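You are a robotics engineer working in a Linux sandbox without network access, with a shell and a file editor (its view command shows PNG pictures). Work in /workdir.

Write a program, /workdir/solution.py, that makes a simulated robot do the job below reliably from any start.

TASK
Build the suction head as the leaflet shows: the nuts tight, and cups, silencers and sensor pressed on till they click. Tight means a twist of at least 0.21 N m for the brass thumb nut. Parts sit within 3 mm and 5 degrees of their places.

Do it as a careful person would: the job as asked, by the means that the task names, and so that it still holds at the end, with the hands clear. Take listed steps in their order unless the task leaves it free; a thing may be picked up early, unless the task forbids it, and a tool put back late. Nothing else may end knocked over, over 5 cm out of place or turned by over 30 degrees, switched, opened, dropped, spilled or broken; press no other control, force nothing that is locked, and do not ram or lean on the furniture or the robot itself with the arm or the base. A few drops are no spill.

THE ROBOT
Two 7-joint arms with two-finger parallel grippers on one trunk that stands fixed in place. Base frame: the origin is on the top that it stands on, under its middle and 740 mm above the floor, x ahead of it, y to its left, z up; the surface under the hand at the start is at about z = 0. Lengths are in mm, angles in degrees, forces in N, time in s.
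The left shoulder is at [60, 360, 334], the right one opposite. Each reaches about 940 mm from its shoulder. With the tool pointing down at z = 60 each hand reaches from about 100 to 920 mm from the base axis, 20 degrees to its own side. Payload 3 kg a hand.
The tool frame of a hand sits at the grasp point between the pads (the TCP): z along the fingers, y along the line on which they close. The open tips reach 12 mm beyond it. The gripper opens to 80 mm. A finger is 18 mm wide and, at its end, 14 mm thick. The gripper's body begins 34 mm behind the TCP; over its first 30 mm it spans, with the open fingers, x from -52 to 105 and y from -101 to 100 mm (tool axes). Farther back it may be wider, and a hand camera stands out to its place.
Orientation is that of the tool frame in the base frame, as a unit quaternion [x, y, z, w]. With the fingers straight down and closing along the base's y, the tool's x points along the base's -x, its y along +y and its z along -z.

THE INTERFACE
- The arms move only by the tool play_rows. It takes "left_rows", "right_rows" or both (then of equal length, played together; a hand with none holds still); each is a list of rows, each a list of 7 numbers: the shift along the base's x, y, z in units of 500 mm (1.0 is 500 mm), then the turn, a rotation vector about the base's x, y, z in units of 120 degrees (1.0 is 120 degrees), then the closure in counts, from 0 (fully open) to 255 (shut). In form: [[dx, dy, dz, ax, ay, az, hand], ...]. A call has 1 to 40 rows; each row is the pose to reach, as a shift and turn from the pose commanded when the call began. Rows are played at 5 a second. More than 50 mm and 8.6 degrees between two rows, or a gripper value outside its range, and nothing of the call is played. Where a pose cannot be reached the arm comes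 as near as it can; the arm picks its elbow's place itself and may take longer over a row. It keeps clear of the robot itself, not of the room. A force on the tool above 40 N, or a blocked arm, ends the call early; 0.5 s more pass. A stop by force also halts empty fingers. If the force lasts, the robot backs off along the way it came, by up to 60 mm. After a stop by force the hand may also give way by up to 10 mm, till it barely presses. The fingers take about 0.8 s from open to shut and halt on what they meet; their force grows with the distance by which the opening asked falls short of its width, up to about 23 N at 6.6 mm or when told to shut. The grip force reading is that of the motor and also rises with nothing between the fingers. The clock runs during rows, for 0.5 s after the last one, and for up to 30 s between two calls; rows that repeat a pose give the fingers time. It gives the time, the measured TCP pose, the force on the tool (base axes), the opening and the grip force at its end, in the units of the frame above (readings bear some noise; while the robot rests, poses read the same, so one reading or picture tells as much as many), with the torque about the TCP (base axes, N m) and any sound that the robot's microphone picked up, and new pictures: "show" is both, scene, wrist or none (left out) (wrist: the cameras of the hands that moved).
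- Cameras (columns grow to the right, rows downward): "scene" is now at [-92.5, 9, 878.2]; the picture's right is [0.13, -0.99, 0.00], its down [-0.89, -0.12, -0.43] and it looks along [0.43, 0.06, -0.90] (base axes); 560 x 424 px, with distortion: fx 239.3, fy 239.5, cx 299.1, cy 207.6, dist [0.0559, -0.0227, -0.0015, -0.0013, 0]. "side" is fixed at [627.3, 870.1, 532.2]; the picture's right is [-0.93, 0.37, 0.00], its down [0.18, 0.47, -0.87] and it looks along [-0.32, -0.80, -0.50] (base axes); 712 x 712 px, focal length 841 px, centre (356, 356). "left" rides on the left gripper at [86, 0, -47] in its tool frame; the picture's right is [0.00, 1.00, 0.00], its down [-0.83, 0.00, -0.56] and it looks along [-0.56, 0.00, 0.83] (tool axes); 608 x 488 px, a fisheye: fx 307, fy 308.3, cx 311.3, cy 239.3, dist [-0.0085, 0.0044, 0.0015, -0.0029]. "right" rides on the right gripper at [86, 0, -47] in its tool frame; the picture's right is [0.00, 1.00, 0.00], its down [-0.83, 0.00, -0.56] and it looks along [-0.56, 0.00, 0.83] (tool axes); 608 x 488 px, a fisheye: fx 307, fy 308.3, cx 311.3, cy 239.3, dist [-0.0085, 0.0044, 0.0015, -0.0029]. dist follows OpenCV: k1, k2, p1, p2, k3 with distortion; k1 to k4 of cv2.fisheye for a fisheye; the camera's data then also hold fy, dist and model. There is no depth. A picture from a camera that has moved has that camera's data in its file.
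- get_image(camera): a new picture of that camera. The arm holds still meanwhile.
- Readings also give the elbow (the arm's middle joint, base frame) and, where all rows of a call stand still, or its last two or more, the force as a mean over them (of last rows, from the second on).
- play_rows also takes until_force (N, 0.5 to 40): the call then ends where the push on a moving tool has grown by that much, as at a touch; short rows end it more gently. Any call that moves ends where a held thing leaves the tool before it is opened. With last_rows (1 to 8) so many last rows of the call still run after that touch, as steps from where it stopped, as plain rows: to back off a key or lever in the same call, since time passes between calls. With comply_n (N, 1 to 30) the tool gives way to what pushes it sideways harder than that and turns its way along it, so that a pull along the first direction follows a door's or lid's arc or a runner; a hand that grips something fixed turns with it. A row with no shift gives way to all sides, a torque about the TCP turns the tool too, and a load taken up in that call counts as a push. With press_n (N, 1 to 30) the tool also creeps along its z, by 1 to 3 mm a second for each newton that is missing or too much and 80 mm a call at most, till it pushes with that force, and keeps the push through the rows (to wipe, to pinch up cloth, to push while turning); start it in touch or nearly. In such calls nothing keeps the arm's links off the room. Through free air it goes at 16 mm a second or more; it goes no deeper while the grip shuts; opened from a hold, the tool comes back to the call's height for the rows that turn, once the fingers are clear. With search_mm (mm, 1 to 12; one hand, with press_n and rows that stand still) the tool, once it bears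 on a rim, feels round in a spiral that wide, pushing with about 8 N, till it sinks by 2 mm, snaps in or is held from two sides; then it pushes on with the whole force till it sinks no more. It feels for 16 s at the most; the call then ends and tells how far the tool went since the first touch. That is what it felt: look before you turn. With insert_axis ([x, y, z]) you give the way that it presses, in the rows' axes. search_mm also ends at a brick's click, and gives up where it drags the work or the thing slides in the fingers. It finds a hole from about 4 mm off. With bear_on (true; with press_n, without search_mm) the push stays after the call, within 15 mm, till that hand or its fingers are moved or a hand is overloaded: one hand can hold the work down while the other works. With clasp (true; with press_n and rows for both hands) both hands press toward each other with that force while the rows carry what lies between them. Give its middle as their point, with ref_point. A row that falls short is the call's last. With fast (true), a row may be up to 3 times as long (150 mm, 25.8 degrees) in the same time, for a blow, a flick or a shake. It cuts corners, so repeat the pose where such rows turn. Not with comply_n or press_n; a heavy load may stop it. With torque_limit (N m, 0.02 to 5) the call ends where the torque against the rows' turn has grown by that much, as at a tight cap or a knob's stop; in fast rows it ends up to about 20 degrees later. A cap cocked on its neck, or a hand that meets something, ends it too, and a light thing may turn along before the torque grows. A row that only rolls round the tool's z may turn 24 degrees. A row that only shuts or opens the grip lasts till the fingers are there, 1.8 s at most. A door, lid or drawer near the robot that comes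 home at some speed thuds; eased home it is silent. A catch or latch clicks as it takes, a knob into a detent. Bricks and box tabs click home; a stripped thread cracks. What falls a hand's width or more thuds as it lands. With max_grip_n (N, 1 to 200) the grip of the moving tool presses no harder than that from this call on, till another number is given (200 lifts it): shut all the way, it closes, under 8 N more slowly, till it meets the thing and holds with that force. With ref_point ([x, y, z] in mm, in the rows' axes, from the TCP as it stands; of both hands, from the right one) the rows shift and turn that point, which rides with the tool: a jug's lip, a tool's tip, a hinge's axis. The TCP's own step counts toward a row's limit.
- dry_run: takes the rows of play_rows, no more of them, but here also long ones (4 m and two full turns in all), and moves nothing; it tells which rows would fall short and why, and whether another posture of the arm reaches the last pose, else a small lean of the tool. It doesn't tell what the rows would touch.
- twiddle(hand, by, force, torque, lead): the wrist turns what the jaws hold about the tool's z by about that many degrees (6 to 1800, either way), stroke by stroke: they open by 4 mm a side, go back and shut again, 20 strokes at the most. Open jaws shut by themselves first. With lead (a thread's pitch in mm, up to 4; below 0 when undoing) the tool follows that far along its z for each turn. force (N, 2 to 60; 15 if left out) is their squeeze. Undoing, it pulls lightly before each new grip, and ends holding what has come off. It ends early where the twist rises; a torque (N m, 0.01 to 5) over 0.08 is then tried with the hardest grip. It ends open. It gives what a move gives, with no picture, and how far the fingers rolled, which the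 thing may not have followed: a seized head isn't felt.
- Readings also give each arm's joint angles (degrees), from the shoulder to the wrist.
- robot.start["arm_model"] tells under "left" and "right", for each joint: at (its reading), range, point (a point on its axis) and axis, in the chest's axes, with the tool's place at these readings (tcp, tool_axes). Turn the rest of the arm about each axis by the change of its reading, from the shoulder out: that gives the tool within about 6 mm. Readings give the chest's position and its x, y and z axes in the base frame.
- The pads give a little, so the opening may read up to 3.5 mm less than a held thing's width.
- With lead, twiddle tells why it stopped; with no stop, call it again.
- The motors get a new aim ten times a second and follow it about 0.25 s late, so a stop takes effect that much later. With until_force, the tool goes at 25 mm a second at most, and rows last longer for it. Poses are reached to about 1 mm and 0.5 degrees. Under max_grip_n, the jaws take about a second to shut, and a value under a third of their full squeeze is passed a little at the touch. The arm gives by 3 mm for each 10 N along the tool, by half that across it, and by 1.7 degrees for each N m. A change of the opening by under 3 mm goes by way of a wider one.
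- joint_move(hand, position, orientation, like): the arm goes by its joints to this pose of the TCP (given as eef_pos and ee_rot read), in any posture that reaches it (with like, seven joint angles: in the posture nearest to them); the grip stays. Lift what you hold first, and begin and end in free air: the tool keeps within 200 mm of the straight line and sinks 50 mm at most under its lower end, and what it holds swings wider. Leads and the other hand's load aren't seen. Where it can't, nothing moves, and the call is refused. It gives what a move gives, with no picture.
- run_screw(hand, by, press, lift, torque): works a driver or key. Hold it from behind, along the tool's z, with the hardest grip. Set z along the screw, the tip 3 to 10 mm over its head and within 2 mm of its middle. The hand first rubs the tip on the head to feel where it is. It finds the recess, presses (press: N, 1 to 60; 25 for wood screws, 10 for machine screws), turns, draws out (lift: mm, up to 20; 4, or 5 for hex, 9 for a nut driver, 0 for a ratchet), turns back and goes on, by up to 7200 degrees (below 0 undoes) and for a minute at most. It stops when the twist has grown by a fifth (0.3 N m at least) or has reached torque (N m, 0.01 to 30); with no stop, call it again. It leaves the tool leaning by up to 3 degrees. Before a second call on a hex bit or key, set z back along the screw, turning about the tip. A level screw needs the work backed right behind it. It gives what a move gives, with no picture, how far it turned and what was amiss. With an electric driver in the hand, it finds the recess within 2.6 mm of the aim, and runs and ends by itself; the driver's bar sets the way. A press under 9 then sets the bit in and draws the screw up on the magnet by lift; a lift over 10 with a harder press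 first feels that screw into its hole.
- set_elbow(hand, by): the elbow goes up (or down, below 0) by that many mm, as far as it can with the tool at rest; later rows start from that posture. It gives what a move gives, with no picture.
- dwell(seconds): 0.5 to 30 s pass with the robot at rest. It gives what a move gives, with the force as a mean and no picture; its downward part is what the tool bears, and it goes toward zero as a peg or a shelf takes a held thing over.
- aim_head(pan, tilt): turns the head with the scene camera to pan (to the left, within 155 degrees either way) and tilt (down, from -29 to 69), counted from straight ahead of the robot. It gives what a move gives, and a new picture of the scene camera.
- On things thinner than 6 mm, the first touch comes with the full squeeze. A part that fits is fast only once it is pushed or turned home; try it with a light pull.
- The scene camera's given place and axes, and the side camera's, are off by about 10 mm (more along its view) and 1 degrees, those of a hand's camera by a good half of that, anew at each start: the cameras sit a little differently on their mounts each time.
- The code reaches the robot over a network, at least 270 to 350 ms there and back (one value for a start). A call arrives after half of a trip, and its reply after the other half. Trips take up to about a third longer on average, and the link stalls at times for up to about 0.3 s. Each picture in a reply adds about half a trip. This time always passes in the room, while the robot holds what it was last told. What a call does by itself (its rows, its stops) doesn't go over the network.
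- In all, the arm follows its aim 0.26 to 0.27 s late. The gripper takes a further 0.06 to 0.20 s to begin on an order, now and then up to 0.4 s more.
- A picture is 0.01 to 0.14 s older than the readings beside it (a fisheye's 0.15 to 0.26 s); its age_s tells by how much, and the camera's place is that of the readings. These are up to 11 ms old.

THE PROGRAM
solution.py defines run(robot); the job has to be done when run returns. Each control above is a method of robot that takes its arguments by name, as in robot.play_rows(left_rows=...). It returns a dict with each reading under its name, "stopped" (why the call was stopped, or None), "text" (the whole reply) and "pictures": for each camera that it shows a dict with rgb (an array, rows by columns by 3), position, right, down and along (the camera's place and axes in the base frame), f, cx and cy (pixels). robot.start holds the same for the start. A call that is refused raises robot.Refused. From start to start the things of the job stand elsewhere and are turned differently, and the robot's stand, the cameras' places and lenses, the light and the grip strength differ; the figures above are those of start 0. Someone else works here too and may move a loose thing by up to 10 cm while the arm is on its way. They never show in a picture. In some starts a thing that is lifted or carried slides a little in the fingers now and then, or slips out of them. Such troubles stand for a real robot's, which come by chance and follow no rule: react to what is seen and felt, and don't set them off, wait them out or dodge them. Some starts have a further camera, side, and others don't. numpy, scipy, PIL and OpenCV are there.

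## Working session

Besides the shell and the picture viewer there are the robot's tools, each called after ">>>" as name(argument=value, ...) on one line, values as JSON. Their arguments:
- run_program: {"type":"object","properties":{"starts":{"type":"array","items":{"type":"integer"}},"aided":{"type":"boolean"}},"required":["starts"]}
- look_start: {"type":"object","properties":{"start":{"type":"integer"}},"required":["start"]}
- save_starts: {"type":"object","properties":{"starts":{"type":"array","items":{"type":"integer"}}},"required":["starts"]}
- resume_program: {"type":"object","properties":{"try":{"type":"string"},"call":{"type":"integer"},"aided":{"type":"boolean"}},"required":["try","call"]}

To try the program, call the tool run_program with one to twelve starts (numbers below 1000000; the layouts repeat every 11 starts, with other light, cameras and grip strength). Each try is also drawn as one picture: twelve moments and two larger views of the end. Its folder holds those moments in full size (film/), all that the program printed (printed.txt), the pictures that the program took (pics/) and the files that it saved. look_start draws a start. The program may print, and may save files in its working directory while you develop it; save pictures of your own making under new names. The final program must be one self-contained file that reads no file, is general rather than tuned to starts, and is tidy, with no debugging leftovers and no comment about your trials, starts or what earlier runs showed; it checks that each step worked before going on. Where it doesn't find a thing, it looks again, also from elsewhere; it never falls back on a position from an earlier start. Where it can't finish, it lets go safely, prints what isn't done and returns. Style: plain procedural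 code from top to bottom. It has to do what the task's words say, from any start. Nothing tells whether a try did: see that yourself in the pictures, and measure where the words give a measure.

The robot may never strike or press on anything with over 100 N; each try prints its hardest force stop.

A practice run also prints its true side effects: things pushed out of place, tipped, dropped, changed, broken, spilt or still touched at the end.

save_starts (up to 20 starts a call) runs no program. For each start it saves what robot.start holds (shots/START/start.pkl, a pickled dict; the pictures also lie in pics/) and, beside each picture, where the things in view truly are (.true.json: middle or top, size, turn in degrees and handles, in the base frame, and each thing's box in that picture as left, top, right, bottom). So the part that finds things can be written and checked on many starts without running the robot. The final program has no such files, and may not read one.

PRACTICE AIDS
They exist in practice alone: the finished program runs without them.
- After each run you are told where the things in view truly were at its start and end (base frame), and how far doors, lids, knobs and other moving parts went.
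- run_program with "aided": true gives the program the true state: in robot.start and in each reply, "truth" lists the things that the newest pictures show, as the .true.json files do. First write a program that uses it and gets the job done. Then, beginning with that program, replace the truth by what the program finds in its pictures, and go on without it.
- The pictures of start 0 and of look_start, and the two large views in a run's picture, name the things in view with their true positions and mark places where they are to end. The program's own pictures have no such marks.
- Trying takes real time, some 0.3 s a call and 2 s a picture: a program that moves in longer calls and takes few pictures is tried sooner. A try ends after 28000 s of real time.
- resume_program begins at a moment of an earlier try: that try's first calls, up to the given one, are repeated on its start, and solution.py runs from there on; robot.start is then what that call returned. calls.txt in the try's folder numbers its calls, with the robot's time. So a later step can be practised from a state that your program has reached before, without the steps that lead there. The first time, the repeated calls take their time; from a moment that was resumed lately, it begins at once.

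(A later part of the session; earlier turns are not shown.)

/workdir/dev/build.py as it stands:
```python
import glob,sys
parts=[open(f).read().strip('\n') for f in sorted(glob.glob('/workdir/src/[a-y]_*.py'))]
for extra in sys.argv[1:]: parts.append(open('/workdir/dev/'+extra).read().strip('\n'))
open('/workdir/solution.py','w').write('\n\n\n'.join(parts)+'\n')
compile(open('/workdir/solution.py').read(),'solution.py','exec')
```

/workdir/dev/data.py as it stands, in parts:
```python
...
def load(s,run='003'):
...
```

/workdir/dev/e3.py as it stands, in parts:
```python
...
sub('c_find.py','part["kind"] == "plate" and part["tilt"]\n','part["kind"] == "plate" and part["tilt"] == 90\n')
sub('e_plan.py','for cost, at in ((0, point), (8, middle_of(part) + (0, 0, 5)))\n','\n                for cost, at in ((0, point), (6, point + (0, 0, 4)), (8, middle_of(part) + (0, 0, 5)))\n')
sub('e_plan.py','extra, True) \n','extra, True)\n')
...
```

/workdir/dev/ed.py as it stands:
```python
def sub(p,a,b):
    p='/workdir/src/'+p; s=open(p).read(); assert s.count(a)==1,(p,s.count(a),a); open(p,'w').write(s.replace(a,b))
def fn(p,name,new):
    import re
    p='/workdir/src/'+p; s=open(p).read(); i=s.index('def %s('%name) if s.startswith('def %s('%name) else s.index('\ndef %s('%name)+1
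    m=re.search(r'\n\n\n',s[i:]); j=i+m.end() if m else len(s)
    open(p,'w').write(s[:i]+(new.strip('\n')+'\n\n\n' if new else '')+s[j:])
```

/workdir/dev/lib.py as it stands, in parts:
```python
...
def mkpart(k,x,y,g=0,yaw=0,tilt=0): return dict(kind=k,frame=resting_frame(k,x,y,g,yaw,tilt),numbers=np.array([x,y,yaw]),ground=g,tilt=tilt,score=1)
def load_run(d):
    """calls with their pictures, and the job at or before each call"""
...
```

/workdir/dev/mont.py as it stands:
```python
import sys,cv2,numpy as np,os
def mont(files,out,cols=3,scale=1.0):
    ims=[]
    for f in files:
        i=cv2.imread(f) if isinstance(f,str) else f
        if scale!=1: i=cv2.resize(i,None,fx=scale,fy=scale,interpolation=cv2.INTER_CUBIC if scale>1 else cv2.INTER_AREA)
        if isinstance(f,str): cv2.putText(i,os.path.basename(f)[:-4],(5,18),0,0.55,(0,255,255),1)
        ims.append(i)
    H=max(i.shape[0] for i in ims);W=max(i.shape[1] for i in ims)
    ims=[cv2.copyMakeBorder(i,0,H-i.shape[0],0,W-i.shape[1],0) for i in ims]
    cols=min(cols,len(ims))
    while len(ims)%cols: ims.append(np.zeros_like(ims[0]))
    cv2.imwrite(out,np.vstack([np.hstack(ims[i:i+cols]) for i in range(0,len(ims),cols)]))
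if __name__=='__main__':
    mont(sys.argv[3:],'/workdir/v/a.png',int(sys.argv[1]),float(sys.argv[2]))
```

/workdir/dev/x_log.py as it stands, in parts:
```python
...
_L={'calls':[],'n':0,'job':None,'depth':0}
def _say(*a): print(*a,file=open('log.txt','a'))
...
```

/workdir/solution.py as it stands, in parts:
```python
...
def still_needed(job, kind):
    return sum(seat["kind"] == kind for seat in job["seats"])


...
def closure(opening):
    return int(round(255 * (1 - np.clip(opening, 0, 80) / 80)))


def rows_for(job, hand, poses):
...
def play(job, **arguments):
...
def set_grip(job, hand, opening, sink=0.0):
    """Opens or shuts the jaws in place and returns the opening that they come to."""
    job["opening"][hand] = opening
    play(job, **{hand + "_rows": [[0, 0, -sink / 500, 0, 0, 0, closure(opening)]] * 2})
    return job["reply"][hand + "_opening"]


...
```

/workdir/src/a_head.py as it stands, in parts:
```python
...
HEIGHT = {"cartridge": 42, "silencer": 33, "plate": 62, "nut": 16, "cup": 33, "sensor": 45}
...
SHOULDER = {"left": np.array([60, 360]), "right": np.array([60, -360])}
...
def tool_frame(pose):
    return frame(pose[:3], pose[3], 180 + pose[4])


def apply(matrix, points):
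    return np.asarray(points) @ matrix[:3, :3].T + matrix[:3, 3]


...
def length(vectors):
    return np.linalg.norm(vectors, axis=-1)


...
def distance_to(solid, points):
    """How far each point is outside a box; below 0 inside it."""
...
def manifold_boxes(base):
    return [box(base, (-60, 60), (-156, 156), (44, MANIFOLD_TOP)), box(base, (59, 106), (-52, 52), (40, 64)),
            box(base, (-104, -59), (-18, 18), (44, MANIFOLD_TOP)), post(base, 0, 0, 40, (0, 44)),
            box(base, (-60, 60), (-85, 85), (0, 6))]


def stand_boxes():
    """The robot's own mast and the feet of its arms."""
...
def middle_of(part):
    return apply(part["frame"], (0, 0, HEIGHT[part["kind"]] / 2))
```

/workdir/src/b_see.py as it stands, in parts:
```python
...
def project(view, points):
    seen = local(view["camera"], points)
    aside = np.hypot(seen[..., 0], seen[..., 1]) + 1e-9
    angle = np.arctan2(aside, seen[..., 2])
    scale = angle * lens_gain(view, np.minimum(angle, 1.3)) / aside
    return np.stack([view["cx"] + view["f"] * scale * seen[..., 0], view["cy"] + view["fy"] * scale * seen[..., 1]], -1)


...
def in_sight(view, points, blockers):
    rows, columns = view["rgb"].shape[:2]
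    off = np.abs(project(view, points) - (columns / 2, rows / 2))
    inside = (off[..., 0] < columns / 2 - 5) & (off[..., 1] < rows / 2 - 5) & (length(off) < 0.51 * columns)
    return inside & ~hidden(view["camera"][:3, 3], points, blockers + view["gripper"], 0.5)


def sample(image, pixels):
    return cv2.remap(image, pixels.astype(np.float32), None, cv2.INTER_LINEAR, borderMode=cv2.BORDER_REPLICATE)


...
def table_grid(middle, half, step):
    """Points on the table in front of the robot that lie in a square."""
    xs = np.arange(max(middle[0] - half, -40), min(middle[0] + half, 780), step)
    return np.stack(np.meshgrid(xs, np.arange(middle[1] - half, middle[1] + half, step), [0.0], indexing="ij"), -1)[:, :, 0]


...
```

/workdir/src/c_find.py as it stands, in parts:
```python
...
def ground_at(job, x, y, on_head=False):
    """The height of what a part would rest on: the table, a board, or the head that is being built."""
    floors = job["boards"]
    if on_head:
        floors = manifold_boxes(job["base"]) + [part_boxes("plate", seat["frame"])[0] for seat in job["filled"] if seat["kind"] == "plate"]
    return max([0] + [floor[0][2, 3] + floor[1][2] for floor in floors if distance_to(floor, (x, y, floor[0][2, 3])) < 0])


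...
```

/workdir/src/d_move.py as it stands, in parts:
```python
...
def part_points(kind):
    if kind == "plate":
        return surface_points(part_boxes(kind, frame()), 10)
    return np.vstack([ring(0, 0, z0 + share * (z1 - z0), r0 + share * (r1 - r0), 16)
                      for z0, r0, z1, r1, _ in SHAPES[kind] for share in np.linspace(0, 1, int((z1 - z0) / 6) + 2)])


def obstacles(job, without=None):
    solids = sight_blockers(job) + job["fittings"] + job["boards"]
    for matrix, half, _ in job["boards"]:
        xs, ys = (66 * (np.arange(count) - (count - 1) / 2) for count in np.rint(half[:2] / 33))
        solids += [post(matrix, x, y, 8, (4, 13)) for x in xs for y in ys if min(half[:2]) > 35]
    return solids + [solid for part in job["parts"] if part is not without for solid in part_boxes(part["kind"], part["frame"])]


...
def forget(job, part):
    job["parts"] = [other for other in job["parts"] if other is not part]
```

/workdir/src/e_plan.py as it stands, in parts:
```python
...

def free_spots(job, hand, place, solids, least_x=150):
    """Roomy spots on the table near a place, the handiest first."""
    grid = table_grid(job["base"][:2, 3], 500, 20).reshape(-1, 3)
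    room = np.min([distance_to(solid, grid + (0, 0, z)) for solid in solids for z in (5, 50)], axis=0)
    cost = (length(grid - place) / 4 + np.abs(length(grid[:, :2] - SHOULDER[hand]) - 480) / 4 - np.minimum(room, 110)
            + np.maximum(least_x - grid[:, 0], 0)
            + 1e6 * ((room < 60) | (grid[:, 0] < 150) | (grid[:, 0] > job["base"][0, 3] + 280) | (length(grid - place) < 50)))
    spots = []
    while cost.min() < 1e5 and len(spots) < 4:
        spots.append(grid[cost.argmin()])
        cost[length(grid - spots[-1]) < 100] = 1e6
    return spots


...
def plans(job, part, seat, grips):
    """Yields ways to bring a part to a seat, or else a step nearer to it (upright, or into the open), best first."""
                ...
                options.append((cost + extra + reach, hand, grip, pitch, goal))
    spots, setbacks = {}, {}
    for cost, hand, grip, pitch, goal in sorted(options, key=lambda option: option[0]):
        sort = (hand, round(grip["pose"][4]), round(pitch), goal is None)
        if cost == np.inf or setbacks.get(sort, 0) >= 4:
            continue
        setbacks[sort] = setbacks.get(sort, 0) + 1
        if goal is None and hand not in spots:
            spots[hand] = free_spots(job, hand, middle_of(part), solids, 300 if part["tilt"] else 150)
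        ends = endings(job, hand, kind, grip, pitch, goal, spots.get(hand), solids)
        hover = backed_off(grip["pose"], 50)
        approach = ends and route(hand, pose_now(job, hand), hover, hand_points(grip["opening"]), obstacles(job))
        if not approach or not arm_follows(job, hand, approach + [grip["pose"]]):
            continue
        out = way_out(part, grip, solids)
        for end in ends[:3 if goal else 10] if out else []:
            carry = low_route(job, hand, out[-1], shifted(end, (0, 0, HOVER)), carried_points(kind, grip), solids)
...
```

```bash
cd /workdir/dev; cat > t27.py <<'E'
"""chains of plans from random dropped poses till a seat plan"""
from lib import *
rng=np.random.default_rng(int(sys.argv[1]));T0=time.time()
while time.time()-T0<float(sys.argv[2]):
    s=rng.integers(111,121);fs=sorted(glob.glob('/workdir/runs/022_start%d/job*.pkl'%s));job=pickle.load(open(fs[rng.integers(len(fs))],'rb'))
    job['fixed']=stand_boxes()+manifold_boxes(job['base'])+job['fixed'][-2:];job['failed']=[]
    seat=job['seats'][0];kind=seat['kind'];old=[p for p in job['parts'] if p['kind']==kind]
    if not old: continue
    forget(job,old[0]);u=rng.uniform(0,0.7);p=(1-u)*middle_of(old[0])+u*middle_of(seat)+rng.normal(0,30,3)
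    tilt=rng.choice({'cup':[67,84,180],'nut':[90,180],'silencer':[90,90,180]}.get(kind,[90]))
    part=mkpart(kind,p[0],p[1],ground_at(job,p[0],p[1]),rng.uniform(0,360),tilt)
    if min(distance_to(q,apply(part['frame'],part_points(kind))).min() for q in obstacles(job))<-0.1 or distance_to(manifold_boxes(job['base'])[0],(p[0],p[1],50))<0: continue
    out='%d %s t%d (%d,%d):'%(s,kind,tilt,*p[:2]);t=time.time()
    for step in range(6):
        job['parts'].append(part);plan=None
        for f in (grips_on,edge_grips_on,side_grips_on): plan=plan or next(plans(job,part,seat,f(part)),None)
        forget(job,part)
        if not plan: out+=' NONE';break
        if plan['seat']: out+=' seat';break
        m=tool_frame(plan['finish'][0])@plan['grip']['held'];c=apply(m,(0,0,HEIGHT[kind]/2));a=np.degrees(np.arccos(np.clip(m[2,2],-1,1)))
        tilt=0 if a<30 or kind=='plate' else 180 if a>150 else (84 if a>75 else 67) if kind=='cup' else 90
        part=mkpart(kind,c[0],c[1],0,np.degrees(np.arctan2(m[1,2],m[0,2])),tilt)
        out+=' %s%d>%d(%d,%d)t%d'%(plan['hand'][0],plan['grip']['pose'][4],plan['finish'][0][4],c[0],c[1],tilt)
    print(out,'%.0fs'%(time.time()-t),flush=True)
E
python t27.py 1 150 > o1.txt & python t27.py 2 150 > o2.txt; wait; cat o1.txt o2.txt | wc -l; cat o1.txt o2.txt | awk '{print NF-6}' | sort | uniq -c; cat o1.txt o2.txt | awk 'NF>=9 || /NONE/'
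```

```text
96
      5 0
     31 1
     34 2
     18 3
      6 4
      2 5
116 nut t180 (448,-196): r20>20(540,-440)t180 r-30>50(579,-480)t90 r-25>41(539,-439)t0 seat 3s
116 nut t90 (280,72): r55>55(300,119)t90 l0>0(540,319)t90 l50>-28(540,379)t0 seat 3s
117 cup t67 (236,130): r35>35(239,79)t67 r40>40(199,120)t67 r10>62(239,79)t0 seat 9s
115 cup t67 (267,128): r35>35(240,79)t67 l-20>-20(540,459)t67 l-25>42(580,419)t0 seat 5s
112 cup t84 (178,93): r0>0(499,-210)t84 r0>0(539,-250)t84 r0>0(539,-310)t84 r35>-33(539,-370)t0 seat 14s
113 cup t180 (331,159): NONE 6s
115 cup t84 (252,82): r-20>-20(199,99)t84 r0>0(480,-220)t84 l-5>64(540,259)t0 seat 7s
111 nut t180 (353,361): NONE 3s
120 silencer t180 (269,-312): l-15>55(620,20)t90 l0>0(640,80)t90 r-20>60(639,139)t0 seat 4s
116 nut t90 (282,66): r55>55(300,118)t90 l-15>-15(540,318)t90 l40>-26(540,379)t0 seat 6s
111 cup t67 (178,301): r-20>-20(399,-20)t67 r-20>-20(519,-180)t67 r40>-27(540,-240)t0 seat 3s
111 cup t180 (180,304): r-30>50(400,-20)t84 r-20>-20(520,-180)t84 l-25>51(539,-120)t0 seat 4s
113 nut t180 (510,308): l-15>55(579,319)t90 l0>0(619,359)t90 l-25>41(619,419)t0 seat 2s
114 nut t180 (201,132): r-25>45(240,19)t90 r25>25(459,-120)t90 r10>10(499,-200)t90 r-15>51(539,-400)t0 seat 6s
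120 nut t180 (211,-315): l0>0(500,-20)t180 l-25>45(640,59)t90 l-15>51(640,140)t0 seat 3s
116 nut t180 (436,-132): NONE 4s
116 cup t180 (172,67): r55>-25(300,120)t84 l-15>-15(500,200)t84 l0>0(540,240)t84 r-20>49(499,199)t0 seat 7s
118 cup t67 (265,22): l-20>-20(499,120)t67 l0>0(519,180)t67 l20>-32(500,120)t0 seat 6s
111 cup t180 (235,290): r0>0(400,-20)t180 r-25>55(520,-179)t84 r-25>51(540,-240)t0 seat 5s
118 nut t180 (208,15): r0>0(540,-379)t180 r-30>50(539,-439)t90 r-15>51(519,-499)t0 seat 2s
112 nut t180 (227,179): r-30>50(499,-209)t90 r0>0(540,-249)t90 r0>0(540,-309)t90 r-25>41(540,-369)t0 seat 8s
120 silencer t90 (257,-350): l15>15(239,-280)t90 l10>10(239,-60)t90 r-5>-5(259,0)t90 r-10>60(460,-640)t0 seat 5s
120 nut t90 (233,-207): l20>20(220,-99)t90 l0>0(460,19)t90 r-25>53(620,19)t0 seat 5s
112 cup t180 (39,196): r-30>50(500,-210)t84 r15>15(540,-250)t84 r-20>56(540,-310)t0 seat 4s
117 cup t84 (400,164): NONE 3s
117 nut t180 (289,-56): NONE 4s
112 silencer t180 (432,-205): r-30>50(480,-190)t90 r0>0(540,-210)t90 r5>5(540,-449)t90 r-25>55(480,-450)t0 seat 4s
116 cup t180 (114,192): r-30>50(299,119)t84 l0>0(499,199)t84 l45>-31(539,239)t0 seat 4s
117 nut t180 (302,-175): l45>-25(340,-219)t90 r0>0(540,-320)t90 r50>-28(540,-380)t0 seat 3s
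119 nut t180 (113,156): r-30>50(300,119)t90 l-10>-10(360,119)t90 l-10>-10(420,119)t90 l-10>-10(479,79)t90 l0>0(520,259)t90 l-15>51(520,379)t0 7s
115 cup t84 (293,117): r50>50(300,220)t84 l0>0(500,200)t84 l-5>-5(619,260)t84 l0>0(639,320)t84 l0>0(619,380)t84 l35>-33(579,419)t0 9s
```

```bash
cd /workdir/dev; cat > e6.py <<'E'
from ed import *
fn('e_plan.py','free_spots','''
def free_spots(job, hand, place, solids, to_turn=False):
    """Roomy spots on the table near a place, the handiest first. To turn a part upright, the hand needs more room."""
    grid = table_grid(job["base"][:2, 3], 560, 20).reshape(-1, 3)
    room = np.min([distance_to(solid, grid + (0, 0, z)) for solid in solids for z in (5, 50)], axis=0)
    cost = (length(grid - place) / 4 + np.abs(length(grid[:, :2] - SHOULDER[hand]) - 480) / 4 - np.minimum(room, 110)
            + to_turn * (np.maximum(300 - grid[:, 0], 0) - 3 * np.minimum(room, 135))
            + 1e6 * ((room < 60) | (grid[:, 0] < 150) | (grid[:, 0] > job["base"][0, 3] + 280) | (length(grid - place) < 50)))
    spots = []
    while cost.min() < 1e5 and len(spots) < 4:
        spots.append(grid[cost.argmin()])
        cost[length(grid - spots[-1]) < 100] = 1e6
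    return spots
''')
sub('e_plan.py','solids, 300 if part["tilt"] else 150)','solids, part["tilt"] > 0)')
E
python e6.py; python t27.py 1 120 > o1.txt & python t27.py 2 120 > o2.txt; wait; cat o1.txt o2.txt | awk '{print NF-6}' | sort | uniq -c; cat o1.txt o2.txt | awk 'NF>=10'; cat o1.txt o2.txt | grep -oE "\([0-9]+,-?[0-9]+\)t" | tr -d '()t' | awk -F, '{ if ($2>560||$2<-560) print }' | sort | uniq -c | sort -k1 -n -r | head -20 | tr '\n' ' '
```

```text
      7 0
     36 1
     58 2
      7 3
      3 379,-660       2 339,-579       1 640,739       1 580,-661       1 579,590       1 519,589       1 480,740       1 480,739       1 480,-660       1 480,-579       1 467,746       1 459,-600       1 419,-681       1 400,-680       1 400,-660       1 399,-660       1 379,-720       1 378,-740       1 367,-652       1 339,-580 
```

```bash
cd /workdir/dev; cat > t28.py <<'E'
from lib import *
ims=[]
for s in (111,120,116,113):
    C,J,V=load_run('022_start%d'%s);job=J[min(J)]
    xs=np.arange(1000,-200,-5.);ys=np.arange(1100,-1100,-5.)
    g=np.stack(np.meshgrid(xs,ys,[0.],indexing='ij'),-1)[:,:,0];acc=0;W=1e-12
    for v in V[:6]+V[6:16]:
        w=in_sight(v,g,[])/length(g-v['camera'][:3,3])**4*1e8;acc=acc+w[...,None]*sample(v['rgb'],project(v,g));W=W+w
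    im=np.ascontiguousarray((255*(acc/W[...,None]/255)**0.6).astype(np.uint8)[...,::-1]);b=job['base'][:2,3]
    for y in (b[1]-560,b[1]+560): cv2.line(im,(int((1100-y)/5),int((1000-b[0]-280)/5)),(int((1100-y)/5),170),(0,255,0),1)
    ims.append(im)
mont(ims,'/workdir/v/a.png',2,1.6)
E
python t28.py
```

```text
(no output)
```

View /workdir/v/a.png

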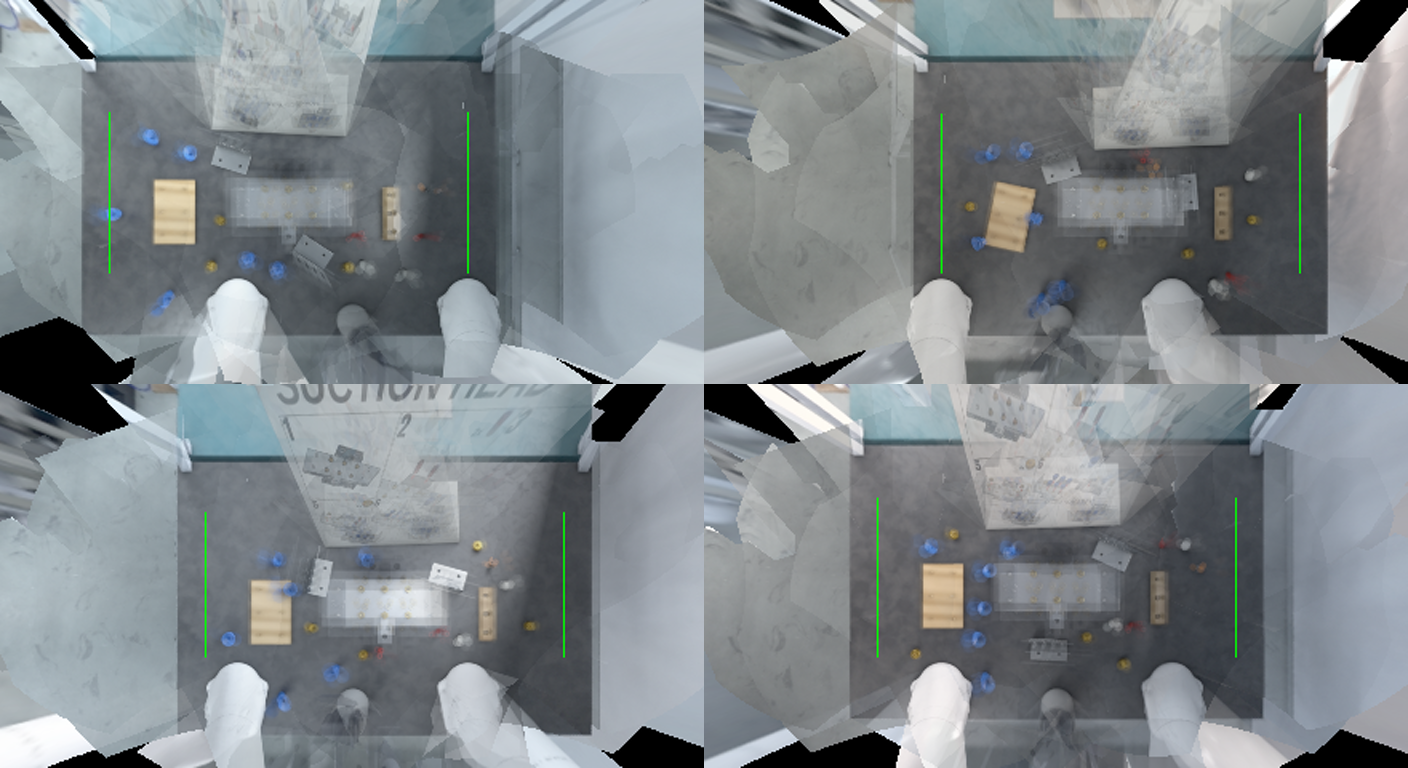

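```bash
cd /workdir/dev; python - <<'E'
from ed import *
sub('e_plan.py','table_grid(job["base"][:2, 3], 560, 20)','table_grid(job["base"][:2, 3], 520, 20)')
E
cat > x_drop.py <<'E'
import random as _rd, sys as _sys
_mv=move
_D={'last':False}
def move(job,hand,poses,look=False,**o):
    f=_sys._getframe(1)
    if f.f_code.co_name=='bring':
        p=0.1 if _D['last'] or not f.f_locals['seat'] else {'cup':0.4,'nut':0.6}.get(f.f_locals['kind'],0.9)
        drop=_rd.random()<p
        if f.f_locals['seat']: _D['last']=drop
        if drop:
            n=len(poses);k=max(n-_rd.choice([0,1,1,2,2,3,3,4,5]),3) if _rd.random()<(0.75 if f.f_locals['kind']=='plate' else 0.4) else _rd.randint(3,n)
            if k>22: _mv(job,hand,poses[:k-12]); poses=poses[k-12:]; kk=12
            else: kk=k
            P=(list(poses)+[poses[-1]]*3)[:kk+2]; rows=rows_for(job,hand,P)
            for r in rows[kk:]: r[6]=closure(job['reply'][hand+'_opening']+9)
            _say('DROP',f.f_locals['kind'],n,k)
            play(job,**{hand+'_rows':rows}); set_grip(job,hand,0)
            return 'dropped'
    return _mv(job,hand,poses,look,**o)
def tighten(job,hand,hold,seat): return True
def inspect(job): job['seats']=[]
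_fa=fit_all
_br=bring
def bring(job,part,seat): return _L['n']<850 and _br(job,part,seat)
def fit_all(job,kind):
    if _L['n']>=850: return
    _fa(job,kind); _say('LEFT',kind,still_needed(job,kind))
    job['seats']=[s for s in job['seats'] if s['kind']!=kind and not any(q['kind']==kind in('cartridge','plate') and length(q['frame'][:2,3]-s['frame'][:2,3])<40 for q in job['seats'])]
E
cd ..; python dev/build.py x_log.py x_drop.py; python -m pyflakes solution.py | head
```

```text
python3.13: No module named pyflakes
```

>>> run_program(starts=[220,221,222,223,224,226,227,228,229,230], aided=true)

```text
start 220: the program ran to its end; ended at 1791 s after 659 calls; force stops 0; side effects: none; picture: runs/026_start220/film.png
truly, at the start (base frame, mm): slotted side plate middle [306.0, 151.0, 31.0], turned 85.0 degrees; slotted side plate middle [380.0, -167.0, 31.0], turned -60.0 degrees; ejector cartridge middle [371.0, -374.0, 21.0], turned 121.0 degrees; ejector cartridge middle [492.0, -115.0, 21.0], turned 164.0 degrees; suction cup middle [264.0, 356.0, 25.0], turned 77.0 degrees; suction cup middle [222.0, 257.0, 17.0], turned -94.0 degrees; suction cup middle [491.0, 176.0, 17.0], turned 90.0 degrees; suction cup middle [134.0, 143.0, 17.0], turned -128.0 degrees; suction cup middle [368.0, 242.0, 17.0], turned 39.0 degrees; suction cup middle [607.0, 363.0, 17.0], turned -108.0 degrees; brass thumb nut middle [150.0, 260.0, 8.0], turned 168.0 degrees; brass thumb nut middle [288.0, 515.0, 8.0], turned 98.0 degrees; brass thumb nut middle [197.0, -17.0, 8.0], turned 136.0 degrees; brass thumb nut middle [75.0, -198.0, 8.0], turned -28.0 degrees; silencer middle [508.0, -223.0, 17.0], turned -20.0 degrees; silencer middle [80.0,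 -92.0, 17.0], turned -144.0 degrees
truly, at the end (base frame, mm): slotted side plate middle [493.0, -461.0, 32.0], turned 0.0 degrees; slotted side plate middle [364.0, -129.0, 89.0], turned -90.0 degrees; ejector cartridge middle [452.0, -30.0, 63.0], turned 151.0 degrees; ejector cartridge middle [434.0, -9.0, 8.0], turned 9.0 degrees; suction cup middle [333.0, 58.0, 82.0], turned 35.0 degrees; suction cup middle [333.0, 0.0, 82.0], turned -120.0 degrees; suction cup middle [397.0, 0.0, 82.0], turned 35.0 degrees; suction cup middle [333.0, -58.0, 82.0], turned -156.0 degrees; suction cup middle [397.0, -58.0, 82.0], turned -35.0 degrees; suction cup middle [397.0, 58.0, 82.0], turned -154.0 degrees; brass thumb nut middle [518.0, 500.0, 8.0], turned -141.0 degrees; brass thumb nut middle [397.0, -116.0, 77.0], turned 4.0 degrees; brass thumb nut middle [333.0, -116.0, 77.0], turned -163.0 degrees; brass thumb nut middle [93.0, -201.0, 13.0], turned -94.0 degrees; silencer middle [453.0, -30.0, 81.0], turned -35.0 degrees; silencer middle [80.0, -92.0, 17.0], turned -144.0 degrees
The suction head is built.

start 221: the program ran to its end; ended at 2666 s after 837 calls; force stops 0; side effects: none; picture: runs/026_start221/film.png
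truly, at the start (base frame, mm): slotted side plate middle [503.0, 379.0, 31.0], turned -17.0 degrees; slotted side plate middle [213.0, 125.0, 31.0], turned 147.0 degrees; ejector cartridge middle [265.0, -214.0, 21.0], turned -95.0 degrees; ejector cartridge middle [268.0, -2.0, 21.0], turned 46.0 degrees; suction cup middle [510.0, 506.0, 17.0], turned -77.0 degrees; suction cup middle [559.0, 620.0, 17.0], turned -112.0 degrees; suction cup middle [84.0, 572.0, 17.0], turned -162.0 degrees; suction cup middle [171.0, 233.0, 17.0], turned 31.0 degrees; suction cup middle [200.0, 320.0, 17.0], turned -45.0 degrees; suction cup middle [334.0, 733.0, 17.0], turned 172.0 degrees; brass thumb nut middle [313.0, 411.0, 8.0], turned -80.0 degrees; brass thumb nut middle [177.0, 440.0, 8.0], turned -147.0 degrees; brass thumb nut middle [172.0, 19.0, 8.0], turned 5.0 degrees; brass thumb nut middle [420.0, 21.0, 8.0], turned 35.0 degrees; silencer middle [152.0, -160.0, 17.0], turned 6.0 degrees; silencer middle [179.0, -28.0, 17.0], turned -166.0 degrees
truly, at the end (base frame, mm): slotted side plate middle [364.0, 327.0, 89.0], turned 90.0 degrees; slotted side plate middle [366.0, 72.0, 89.0], turned -90.0 degrees; ejector cartridge middle [453.0, 170.0, 63.0], turned 31.0 degrees; ejector cartridge middle [452.0, 230.0, 63.0], turned 91.0 degrees; suction cup middle [333.0, 200.0, 82.0], turned -136.0 degrees; suction cup middle [374.0, 213.0, 78.0], turned -138.0 degrees; suction cup middle [333.0, 258.0, 82.0], turned 77.0 degrees; suction cup middle [333.0, 142.0, 82.0], turned -30.0 degrees; suction cup middle [397.0, 142.0, 82.0], turned -51.0 degrees; suction cup middle [397.0, 258.0, 82.0], turned 96.0 degrees; brass thumb nut middle [333.0, 316.0, 77.0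], turned -118.0 degrees; brass thumb nut middle [397.0, 316.0, 77.0], turned 107.0 degrees; brass thumb nut middle [397.0, 84.0, 77.0], turned 153.0 degrees; brass thumb nut middle [333.0, 84.0, 77.0], turned 94.0 degrees; silencer middle [453.0, 170.0, 81.0], turned -118.0 degrees; silencer middle [453.0, 230.0, 81.0], turned -60.0 degrees
The suction head is built.

start 222: the program ran to its end; ended at 1945 s after 737 calls; force stops 0; side effects: none; picture: runs/026_start222/film.png
truly, at the start (base frame, mm): slotted side plate middle [176.0, 184.0, 31.0], turned -84.0 degrees; slotted side plate middle [332.0, -122.0, 31.0], turned -76.0 degrees; ejector cartridge middle [188.0, -113.0, 21.0], turned 20.0 degrees; ejector cartridge middle [270.0, -338.0, 21.0], turned -120.0 degrees; suction cup middle [523.0, 440.0, 17.0], turned -155.0 degrees; suction cup middle [293.0, 563.0, 17.0], turned 39.0 degrees; suction cup middle [461.0, 475.0, 17.0], turned 98.0 degrees; suction cup middle [184.0, 337.0, 15.0], turned -80.0 degrees; suction cup middle [40.0, 229.0, 17.0], turned -59.0 degrees; suction cup middle [348.0, 417.0, 25.0], turned 142.0 degrees; brass thumb nut middle [133.0, 33.0, 8.0], turned 15.0 degrees; brass thumb nut middle [118.0, 87.0, 8.0], turned 159.0 degrees; brass thumb nut middle [278.0, -438.0, 8.0], turned 52.0 degrees; brass thumb nut middle [357.0, -390.0, 8.0], turned -105.0 degrees; silencer middle [44.0, -200.0, 17.0], turned -119.0 degrees; silencer middle [446.0, -234.0, 17.0], turned 111.0 degrees
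truly, at the end (base frame, mm): slotted side plate middle [176.0, 184.0, 31.0], turned -84.0 degrees; slotted side plate middle [569.0, -349.0, 32.0], turned 180.0 degrees; ejector cartridge middle [404.0, 80.0, 63.0], turned 120.0 degrees; ejector cartridge middle [393.0, -73.0, 8.0], turned -123.0 degrees; suction cup middle [283.0, 50.0, 82.0], turned 145.0 degrees; suction cup middle [283.0, 108.0, 82.0], turned -51.0 degrees; suction cup middle [347.0, -8.0, 82.0], turned -68.0 degrees; suction cup middle [347.0, 50.0, 82.0], turned -54.0 degrees; suction cup middle [347.0, 108.0, 82.0], turned 0.0 degrees; suction cup middle [283.0, -8.0, 82.0], turned 84.0 degrees; brass thumb nut middle [133.0, 33.0, 8.0], turned 15.0 degrees; brass thumb nut middle [118.0, 87.0, 8.0], turned 159.0 degrees; brass thumb nut middle [278.0, -438.0, 8.0], turned 52.0 degrees; brass thumb nut middle [357.0, -390.0, 8.0], turned -105.0 degrees; silencer middle [74.0, -106.0, 13.0], turned -87.0 degrees; silencer middle [403.0, 80.0, 81.0], turned 51.0 degrees
The suction head is built.

start 223: the program ran to its end; ended at 2994 s after 844 calls; force stops 1, the hardest at 52 N; side effects: none; picture: runs/026_start223/film.png
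truly, at the start (base frame, mm): slotted side plate middle [172.0, 25.0, 31.0], turned -3.0 degrees; slotted side plate middle [467.0, -173.0, 31.0], turned -24.0 degrees; ejector cartridge middle [251.0, -232.0, 21.0], turned 3.0 degrees; ejector cartridge middle [495.0, -329.0, 21.0], turned 132.0 degrees; suction cup middle [217.0, 250.0, 17.0], turned 30.0 degrees; suction cup middle [413.0, 219.0, 17.0], turned 139.0 degrees; suction cup middle [476.0, 140.0, 17.0], turned 50.0 degrees; suction cup middle [482.0, 387.0, 17.0], turned -34.0 degrees; suction cup middle [91.0, 224.0, 17.0], turned -178.0 degrees; suction cup middle [306.0, 233.0, 17.0], turned -24.0 degrees; brass thumb nut middle [527.0, 320.0, 8.0], turned -108.0 degrees; brass thumb nut middle [163.0, 440.0, 8.0], turned -12.0 degrees; brass thumb nut middle [214.0, -90.0, 8.0], turned -123.0 degrees; brass thumb nut middle [134.0, -206.0, 8.0], turned 102.0 degrees; silencer middle [254.0, -171.0, 17.0], turned -43.0 degrees; silencer middle [492.0, -400.0, 17.0], turned -90.0 degrees
truly, at the end (base frame, mm): slotted side plate middle [364.0, 128.0, 89.0], turned 90.0 degrees; slotted side plate middle [365.0, -129.0, 89.0], turned -90.0 degrees; ejector cartridge middle [453.0, 31.0, 63.0], turned 50.0 degrees; ejector cartridge middle [453.0, -30.0, 63.0], turned -135.0 degrees; suction cup middle [333.0, -58.0, 82.0], turned 45.0 degrees; suction cup middle [397.0, -58.0, 82.0], turned 140.0 degrees; suction cup middle [397.0, 58.0, 82.0], turned 56.0 degrees; suction cup middle [333.0, 58.0, 82.0], turned -80.0 degrees; suction cup middle [333.0, 0.0, 82.0], turned 64.0 degrees; suction cup middle [397.0, 0.0, 82.0], turned -39.0 degrees; brass thumb nut middle [397.0, 116.0, 77.0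], turned 133.0 degrees; brass thumb nut middle [455.0, 63.0, 8.0], turned 5.0 degrees; brass thumb nut middle [397.0, -116.0, 77.0], turned 113.0 degrees; brass thumb nut middle [333.0, -116.0, 77.0], turned 153.0 degrees; silencer middle [453.0, 30.0, 81.0], turned 4.0 degrees; silencer middle [436.0, -129.0, 17.0], turned 124.0 degrees
The suction head is built.

start 224: the program ran to its end; ended at 1525 s after 492 calls; force stops 0; side effects: none; picture: runs/026_start224/film.png
truly, at the start (base frame, mm): slotted side plate middle [171.0, 73.0, 31.0], turned -19.0 degrees; slotted side plate middle [406.0, -126.0, 31.0], turned -86.0 degrees; ejector cartridge middle [335.0, -394.0, 21.0], turned -63.0 degrees; ejector cartridge middle [399.0, -296.0, 21.0], turned 42.0 degrees; suction cup middle [494.0, 357.0, 17.0], turned -162.0 degrees; suction cup middle [238.0, 225.0, 17.0], turned -180.0 degrees; suction cup middle [390.0, 596.0, 17.0], turned 77.0 degrees; suction cup middle [466.0, 271.0, 17.0], turned -50.0 degrees; suction cup middle [302.0, 361.0, 17.0], turned -160.0 degrees; suction cup middle [301.0, 604.0, 17.0], turned 59.0 degrees; brass thumb nut middle [77.0, 150.0, 8.0], turned -49.0 degrees; brass thumb nut middle [485.0, 140.0, 8.0], turned 167.0 degrees; brass thumb nut middle [207.0, -79.0, 8.0], turned 105.0 degrees; brass thumb nut middle [511.0, 31.0, 8.0], turned 30.0 degrees; silencer middle [296.0, -95.0, 17.0], turned 79.0 degrees; silencer middle [174.0, -181.0, 17.0], turned -39.0 degrees
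truly, at the end (base frame, mm): slotted side plate middle [381.0, 345.0, 3.0], turned -84.0 degrees; slotted side plate middle [412.0, -173.0, 40.0], turned -91.0 degrees; ejector cartridge middle [453.0, 70.0, 63.0], turned 8.0 degrees; ejector cartridge middle [453.0, 130.0, 63.0], turned 30.0 degrees; suction cup middle [397.0, 100.0, 82.0], turned 123.0 degrees; suction cup middle [397.0, 42.0, 82.0], turned 135.0 degrees; suction cup middle [397.0, 158.0, 82.0], turned 17.0 degrees; suction cup middle [333.0, 42.0, 82.0], turned 27.0 degrees; suction cup middle [333.0, 100.0, 82.0], turned -159.0 degrees; suction cup middle [333.0, 158.0, 82.0], turned -31.0 degrees; brass thumb nut middle [77.0, 150.0, 8.0], turned -49.0 degrees; brass thumb nut middle [621.0, 400.0, 8.0], turned -163.0 degrees; brass thumb nut middle [207.0, -79.0, 8.0], turned 105.0 degrees; brass thumb nut middle [511.0, 31.0, 8.0], turned 30.0 degrees; silencer middle [453.0, 70.0, 81.0], turned -149.0 degrees; silencer middle [453.0, 130.0, 81.0], turned 54.0 degrees
The suction head is built.

start 226: the program ran to its end; ended at 2127 s after 763 calls; force stops 0; side effects: none; picture: runs/026_start226/film.png
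truly, at the start (base frame, mm): slotted side plate middle [397.0, 105.0, 31.0], turned 78.0 degrees; slotted side plate middle [398.0, -296.0, 31.0], turned 164.0 degrees; ejector cartridge middle [172.0, -86.0, 21.0], turned -26.0 degrees; ejector cartridge middle [232.0, -267.0, 21.0], turned -36.0 degrees; suction cup middle [215.0, 384.0, 17.0], turned -159.0 degrees; suction cup middle [30.0, 223.0, 17.0], turned -163.0 degrees; suction cup middle [451.0, -45.0, 17.0], turned 175.0 degrees; suction cup middle [115.0, 51.0, 17.0], turned 162.0 degrees; suction cup middle [355.0, 196.0, 25.0], turned 75.0 degrees; suction cup middle [443.0, 237.0, 17.0], turned 88.0 degrees; brass thumb nut middle [159.0, -35.0, 8.0], turned -106.0 degrees; brass thumb nut middle [243.0, 128.0, 8.0], turned 26.0 degrees; brass thumb nut middle [490.0, -390.0, 8.0], turned 33.0 degrees; brass thumb nut middle [249.0, -547.0, 8.0], turned -112.0 degrees; silencer middle [207.0, -335.0, 17.0], turned 101.0 degrees; silencer middle [372.0, -477.0, 17.0], turned -44.0 degrees
truly, at the end (base frame, mm): slotted side plate middle [397.0, 105.0, 31.0], turned 78.0 degrees; slotted side plate middle [395.0, -583.0, 32.0], turned 120.0 degrees; ejector cartridge middle [403.0, -70.0, 63.0], turned 19.0 degrees; ejector cartridge middle [402.0, -130.0, 63.0], turned -16.0 degrees; suction cup middle [347.0, -42.0, 82.0], turned -160.0 degrees; suction cup middle [283.0, -100.0, 82.0], turned -134.0 degrees; suction cup middle [283.0, -158.0, 82.0], turned -167.0 degrees; suction cup middle [283.0, -42.0, 82.0], turned 32.0 degrees; suction cup middle [347.0, -158.0, 82.0], turned 105.0 degrees; suction cup middle [347.0, -100.0, 82.0], turned 61.0 degrees; brass thumb nut middle [159.0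, -35.0, 8.0], turned -105.0 degrees; brass thumb nut middle [243.0, 128.0, 8.0], turned 26.0 degrees; brass thumb nut middle [490.0, -390.0, 8.0], turned 33.0 degrees; brass thumb nut middle [249.0, -547.0, 8.0], turned -112.0 degrees; silencer middle [403.0, -130.0, 81.0], turned 146.0 degrees; silencer middle [403.0, -70.0, 81.0], turned -136.0 degrees
The suction head is built.

start 227: the program ran to its end; ended at 1844 s after 769 calls; force stops 0; side effects: none; picture: runs/026_start227/film.png
truly, at the start (base frame, mm): slotted side plate middle [370.0, 131.0, 31.0], turned 89.0 degrees; slotted side plate middle [126.0, -227.0, 31.0], turned 18.0 degrees; ejector cartridge middle [261.0, -119.0, 21.0], turned -35.0 degrees; ejector cartridge middle [534.0, -371.0, 21.0], turned 15.0 degrees; suction cup middle [574.0, 286.0, 17.0], turned 55.0 degrees; suction cup middle [436.0, 237.0, 17.0], turned 158.0 degrees; suction cup middle [358.0, 479.0, 17.0], turned -137.0 degrees; suction cup middle [192.0, 102.0, 17.0], turned 67.0 degrees; suction cup middle [64.0, 238.0, 17.0], turned -77.0 degrees; suction cup middle [473.0, 173.0, 17.0], turned 16.0 degrees; brass thumb nut middle [266.0, 485.0, 8.0], turned -82.0 degrees; brass thumb nut middle [138.0, 5.0, 8.0], turned 9.0 degrees; brass thumb nut middle [220.0, 16.0, 8.0], turned -89.0 degrees; brass thumb nut middle [208.0, -436.0, 8.0], turned -83.0 degrees; silencer middle [268.0, -173.0, 17.0], turned -76.0 degrees; silencer middle [448.0, -133.0, 17.0], turned 63.0 degrees
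truly, at the end (base frame, mm): slotted side plate middle [364.0, 128.0, 89.0], turned 90.0 degrees; slotted side plate middle [365.0, -128.0, 89.0], turned -90.0 degrees; ejector cartridge middle [453.0, 29.0, 63.0], turned -47.0 degrees; ejector cartridge middle [453.0, -29.0, 63.0], turned 75.0 degrees; suction cup middle [397.0, 58.0, 82.0], turned 55.0 degrees; suction cup middle [333.0, 0.0, 82.0], turned 139.0 degrees; suction cup middle [333.0, 58.0, 82.0], turned 148.0 degrees; suction cup middle [333.0, -58.0, 82.0], turned 38.0 degrees; suction cup middle [64.0, 238.0, 17.0], turned -77.0 degrees; suction cup middle [397.0, 0.0, 82.0], turned 0.0 degrees; brass thumb nut middle [413.0, 203.0, 8.0], turned 152.0 degrees; brass thumb nut middle [138.0, 5.0, 8.0], turned 9.0 degrees; brass thumb nut middle [220.0, 16.0, 8.0], turned -89.0 degrees; brass thumb nut middle [208.0, -436.0, 8.0], turned -83.0 degrees; silencer middle [453.0, -30.0, 81.0], turned -75.0 degrees; silencer middle [453.0, 30.0, 81.0], turned 64.0 degrees
The suction head is built.

start 228: the program ran to its end; ended at 1776 s after 645 calls; force stops 1, the hardest at 40 N; side effects: none; picture: runs/026_start228/film.png
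truly, at the start (base frame, mm): slotted side plate middle [443.0, 113.0, 31.0], turned -67.0 degrees; slotted side plate middle [517.0, -305.0, 31.0], turned 178.0 degrees; ejector cartridge middle [188.0, -135.0, 21.0], turned 173.0 degrees; ejector cartridge middle [174.0, -548.0, 21.0], turned -1.0 degrees; suction cup middle [266.0, 333.0, 15.0], turned 7.0 degrees; suction cup middle [601.0, 232.0, 17.0], turned 163.0 degrees; suction cup middle [558.0, 354.0, 17.0], turned -99.0 degrees; suction cup middle [190.0, 195.0, 17.0], turned -112.0 degrees; suction cup middle [246.0, 92.0, 17.0], turned 33.0 degrees; suction cup middle [388.0, 383.0, 17.0], turned -31.0 degrees; brass thumb nut middle [174.0, -19.0, 8.0], turned 123.0 degrees; brass thumb nut middle [479.0, 16.0, 8.0], turned 19.0 degrees; brass thumb nut middle [234.0, 17.0, 8.0], turned -151.0 degrees; brass thumb nut middle [125.0, -157.0, 8.0], turned 18.0 degrees; silencer middle [451.0, -548.0, 17.0], turned 51.0 degrees; silencer middle [475.0, -400.0, 17.0], turned -105.0 degrees
truly, at the end (base frame, mm): slotted side plate middle [364.0, 29.0, 89.0], turned 90.0 degrees; slotted side plate middle [365.0, -228.0, 89.0], turned -90.0 degrees; ejector cartridge middle [454.0, -69.0, 63.0], turned 45.0 degrees; ejector cartridge middle [452.0, -129.0, 63.0], turned 58.0 degrees; suction cup middle [333.0, -42.0, 82.0], turned -60.0 degrees; suction cup middle [397.0, -100.0, 82.0], turned 88.0 degrees; suction cup middle [397.0, -42.0, 82.0], turned -113.0 degrees; suction cup middle [333.0, -100.0, 82.0], turned -126.0 degrees; suction cup middle [397.0, -158.0, 82.0], turned -12.0 degrees; suction cup middle [333.0, -158.0, 82.0], turned -15.0 degrees; brass thumb nut middle [397.0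, -216.0, 77.0], turned 108.0 degrees; brass thumb nut middle [333.0, 16.0, 77.0], turned 106.0 degrees; brass thumb nut middle [397.0, 16.0, 78.0], turned -167.0 degrees; brass thumb nut middle [333.0, -216.0, 77.0], turned -74.0 degrees; silencer middle [453.0, -70.0, 81.0], turned 134.0 degrees; silencer middle [453.0, -130.0, 81.0], turned -75.0 degrees
The suction head is built.

start 229: the program ran to its end; ended at 1677 s after 624 calls; force stops 0; side effects: none; picture: runs/026_start229/film.png
truly, at the start (base frame, mm): slotted side plate middle [370.0, 111.0, 31.0], turned 57.0 degrees; slotted side plate middle [303.0, -294.0, 31.0], turned -77.0 degrees; ejector cartridge middle [295.0, -182.0, 21.0], turned -108.0 degrees; ejector cartridge middle [476.0, -209.0, 21.0], turned 164.0 degrees; suction cup middle [196.0, -17.0, 17.0], turned -173.0 degrees; suction cup middle [260.0, -17.0, 17.0], turned 5.0 degrees; suction cup middle [189.0, 266.0, 17.0], turned -171.0 degrees; suction cup middle [408.0, 381.0, 17.0], turned 124.0 degrees; suction cup middle [593.0, 304.0, 17.0], turned 165.0 degrees; suction cup middle [504.0, 160.0, 17.0], turned 26.0 degrees; brass thumb nut middle [222.0, 96.0, 8.0], turned 173.0 degrees; brass thumb nut middle [145.0, 206.0, 8.0], turned -1.0 degrees; brass thumb nut middle [301.0, -498.0, 8.0], turned -93.0 degrees; brass thumb nut middle [202.0, -91.0, 8.0], turned 40.0 degrees; silencer middle [114.0, -240.0, 17.0], turned -60.0 degrees; silencer middle [477.0, -524.0, 17.0], turned -178.0 degrees
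truly, at the end (base frame, mm): slotted side plate middle [544.0, 385.0, 32.0], turned 150.0 degrees; slotted side plate middle [303.0, -294.0, 31.0], turned -77.0 degrees; ejector cartridge middle [453.0, -70.0, 63.0], turned -105.0 degrees; ejector cartridge middle [453.0, -130.0, 63.0], turned -93.0 degrees; suction cup middle [333.0, -158.0, 82.0], turned 172.0 degrees; suction cup middle [397.0, -158.0, 82.0], turned 118.0 degrees; suction cup middle [397.0, -42.0, 82.0], turned -171.0 degrees; suction cup middle [333.0, -42.0, 82.0], turned 49.0 degrees; suction cup middle [397.0, -100.0, 82.0], turned 116.0 degrees; suction cup middle [333.0, -100.0, 82.0], turned -20.0 degrees; brass thumb nut middle [222.0, 96.0, 8.0], turned 173.0 degrees; brass thumb nut middle [145.0, 206.0, 8.0], turned -1.0 degrees; brass thumb nut middle [301.0, -498.0, 8.0], turned -93.0 degrees; brass thumb nut middle [202.0, -91.0, 8.0], turned 40.0 degrees; silencer middle [453.0, -70.0, 81.0], turned 44.0 degrees; silencer middle [453.0, -130.0, 81.0], turned -133.0 degrees
The suction head is built.

start 230: the program ran to its end; ended at 2073 s after 733 calls; force stops 0; side effects: none; picture: runs/026_start230/film.png
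truly, at the start (base frame, mm): slotted side plate middle [473.0, -14.0, 31.0], turned 17.0 degrees; slotted side plate middle [401.0, -406.0, 31.0], turned 95.0 degrees; ejector cartridge middle [144.0, -535.0, 21.0], turned 36.0 degrees; ejector cartridge middle [499.0, -270.0, 21.0], turned -105.0 degrees; suction cup middle [518.0, 94.0, 17.0], turned -125.0 degrees; suction cup middle [512.0, 209.0, 17.0], turned -42.0 degrees; suction cup middle [323.0, 66.0, 15.0], turned 164.0 degrees; suction cup middle [117.0, -18.0, 17.0], turned -73.0 degrees; suction cup middle [77.0, 47.0, 17.0], turned 103.0 degrees; suction cup middle [249.0, 244.0, 16.0], turned -161.0 degrees; brass thumb nut middle [356.0, 274.0, 8.0], turned 34.0 degrees; brass thumb nut middle [243.0, -144.0, 8.0], turned -134.0 degrees; brass thumb nut middle [314.0, -606.0, 8.0], turned 145.0 degrees; brass thumb nut middle [214.0, -406.0, 8.0], turned -157.0 degrees; silencer middle [121.0, -489.0, 17.0], turned 111.0 degrees; silencer middle [446.0, -599.0, 17.0], turned -90.0 degrees
truly, at the end (base frame, mm): slotted side plate middle [473.0, -14.0, 31.0], turned 17.0 degrees; slotted side plate middle [459.0, -653.0, 32.0], turned -90.0 degrees; ejector cartridge middle [453.0, -230.0, 63.0], turned -178.0 degrees; ejector cartridge middle [453.0, -170.0, 63.0], turned -75.0 degrees; suction cup middle [333.0, -200.0, 82.0], turned 30.0 degrees; suction cup middle [397.0, -200.0, 82.0], turned -84.0 degrees; suction cup middle [427.0, -312.0, 24.0], turned 137.0 degrees; suction cup middle [333.0, -258.0, 82.0], turned 2.0 degrees; suction cup middle [333.0, -142.0, 82.0], turned 124.0 degrees; suction cup middle [397.0, -142.0, 82.0], turned -161.0 degrees; brass thumb nut middle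 [356.0, 274.0, 8.0], turned 34.0 degrees; brass thumb nut middle [243.0, -144.0, 8.0], turned -134.0 degrees; brass thumb nut middle [314.0, -606.0, 8.0], turned 145.0 degrees; brass thumb nut middle [214.0, -406.0, 8.0], turned -157.0 degrees; silencer middle [453.0, -170.0, 81.0], turned -179.0 degrees; silencer middle [453.0, -230.0, 81.0], turned -31.0 degrees
The suction head is built.
```

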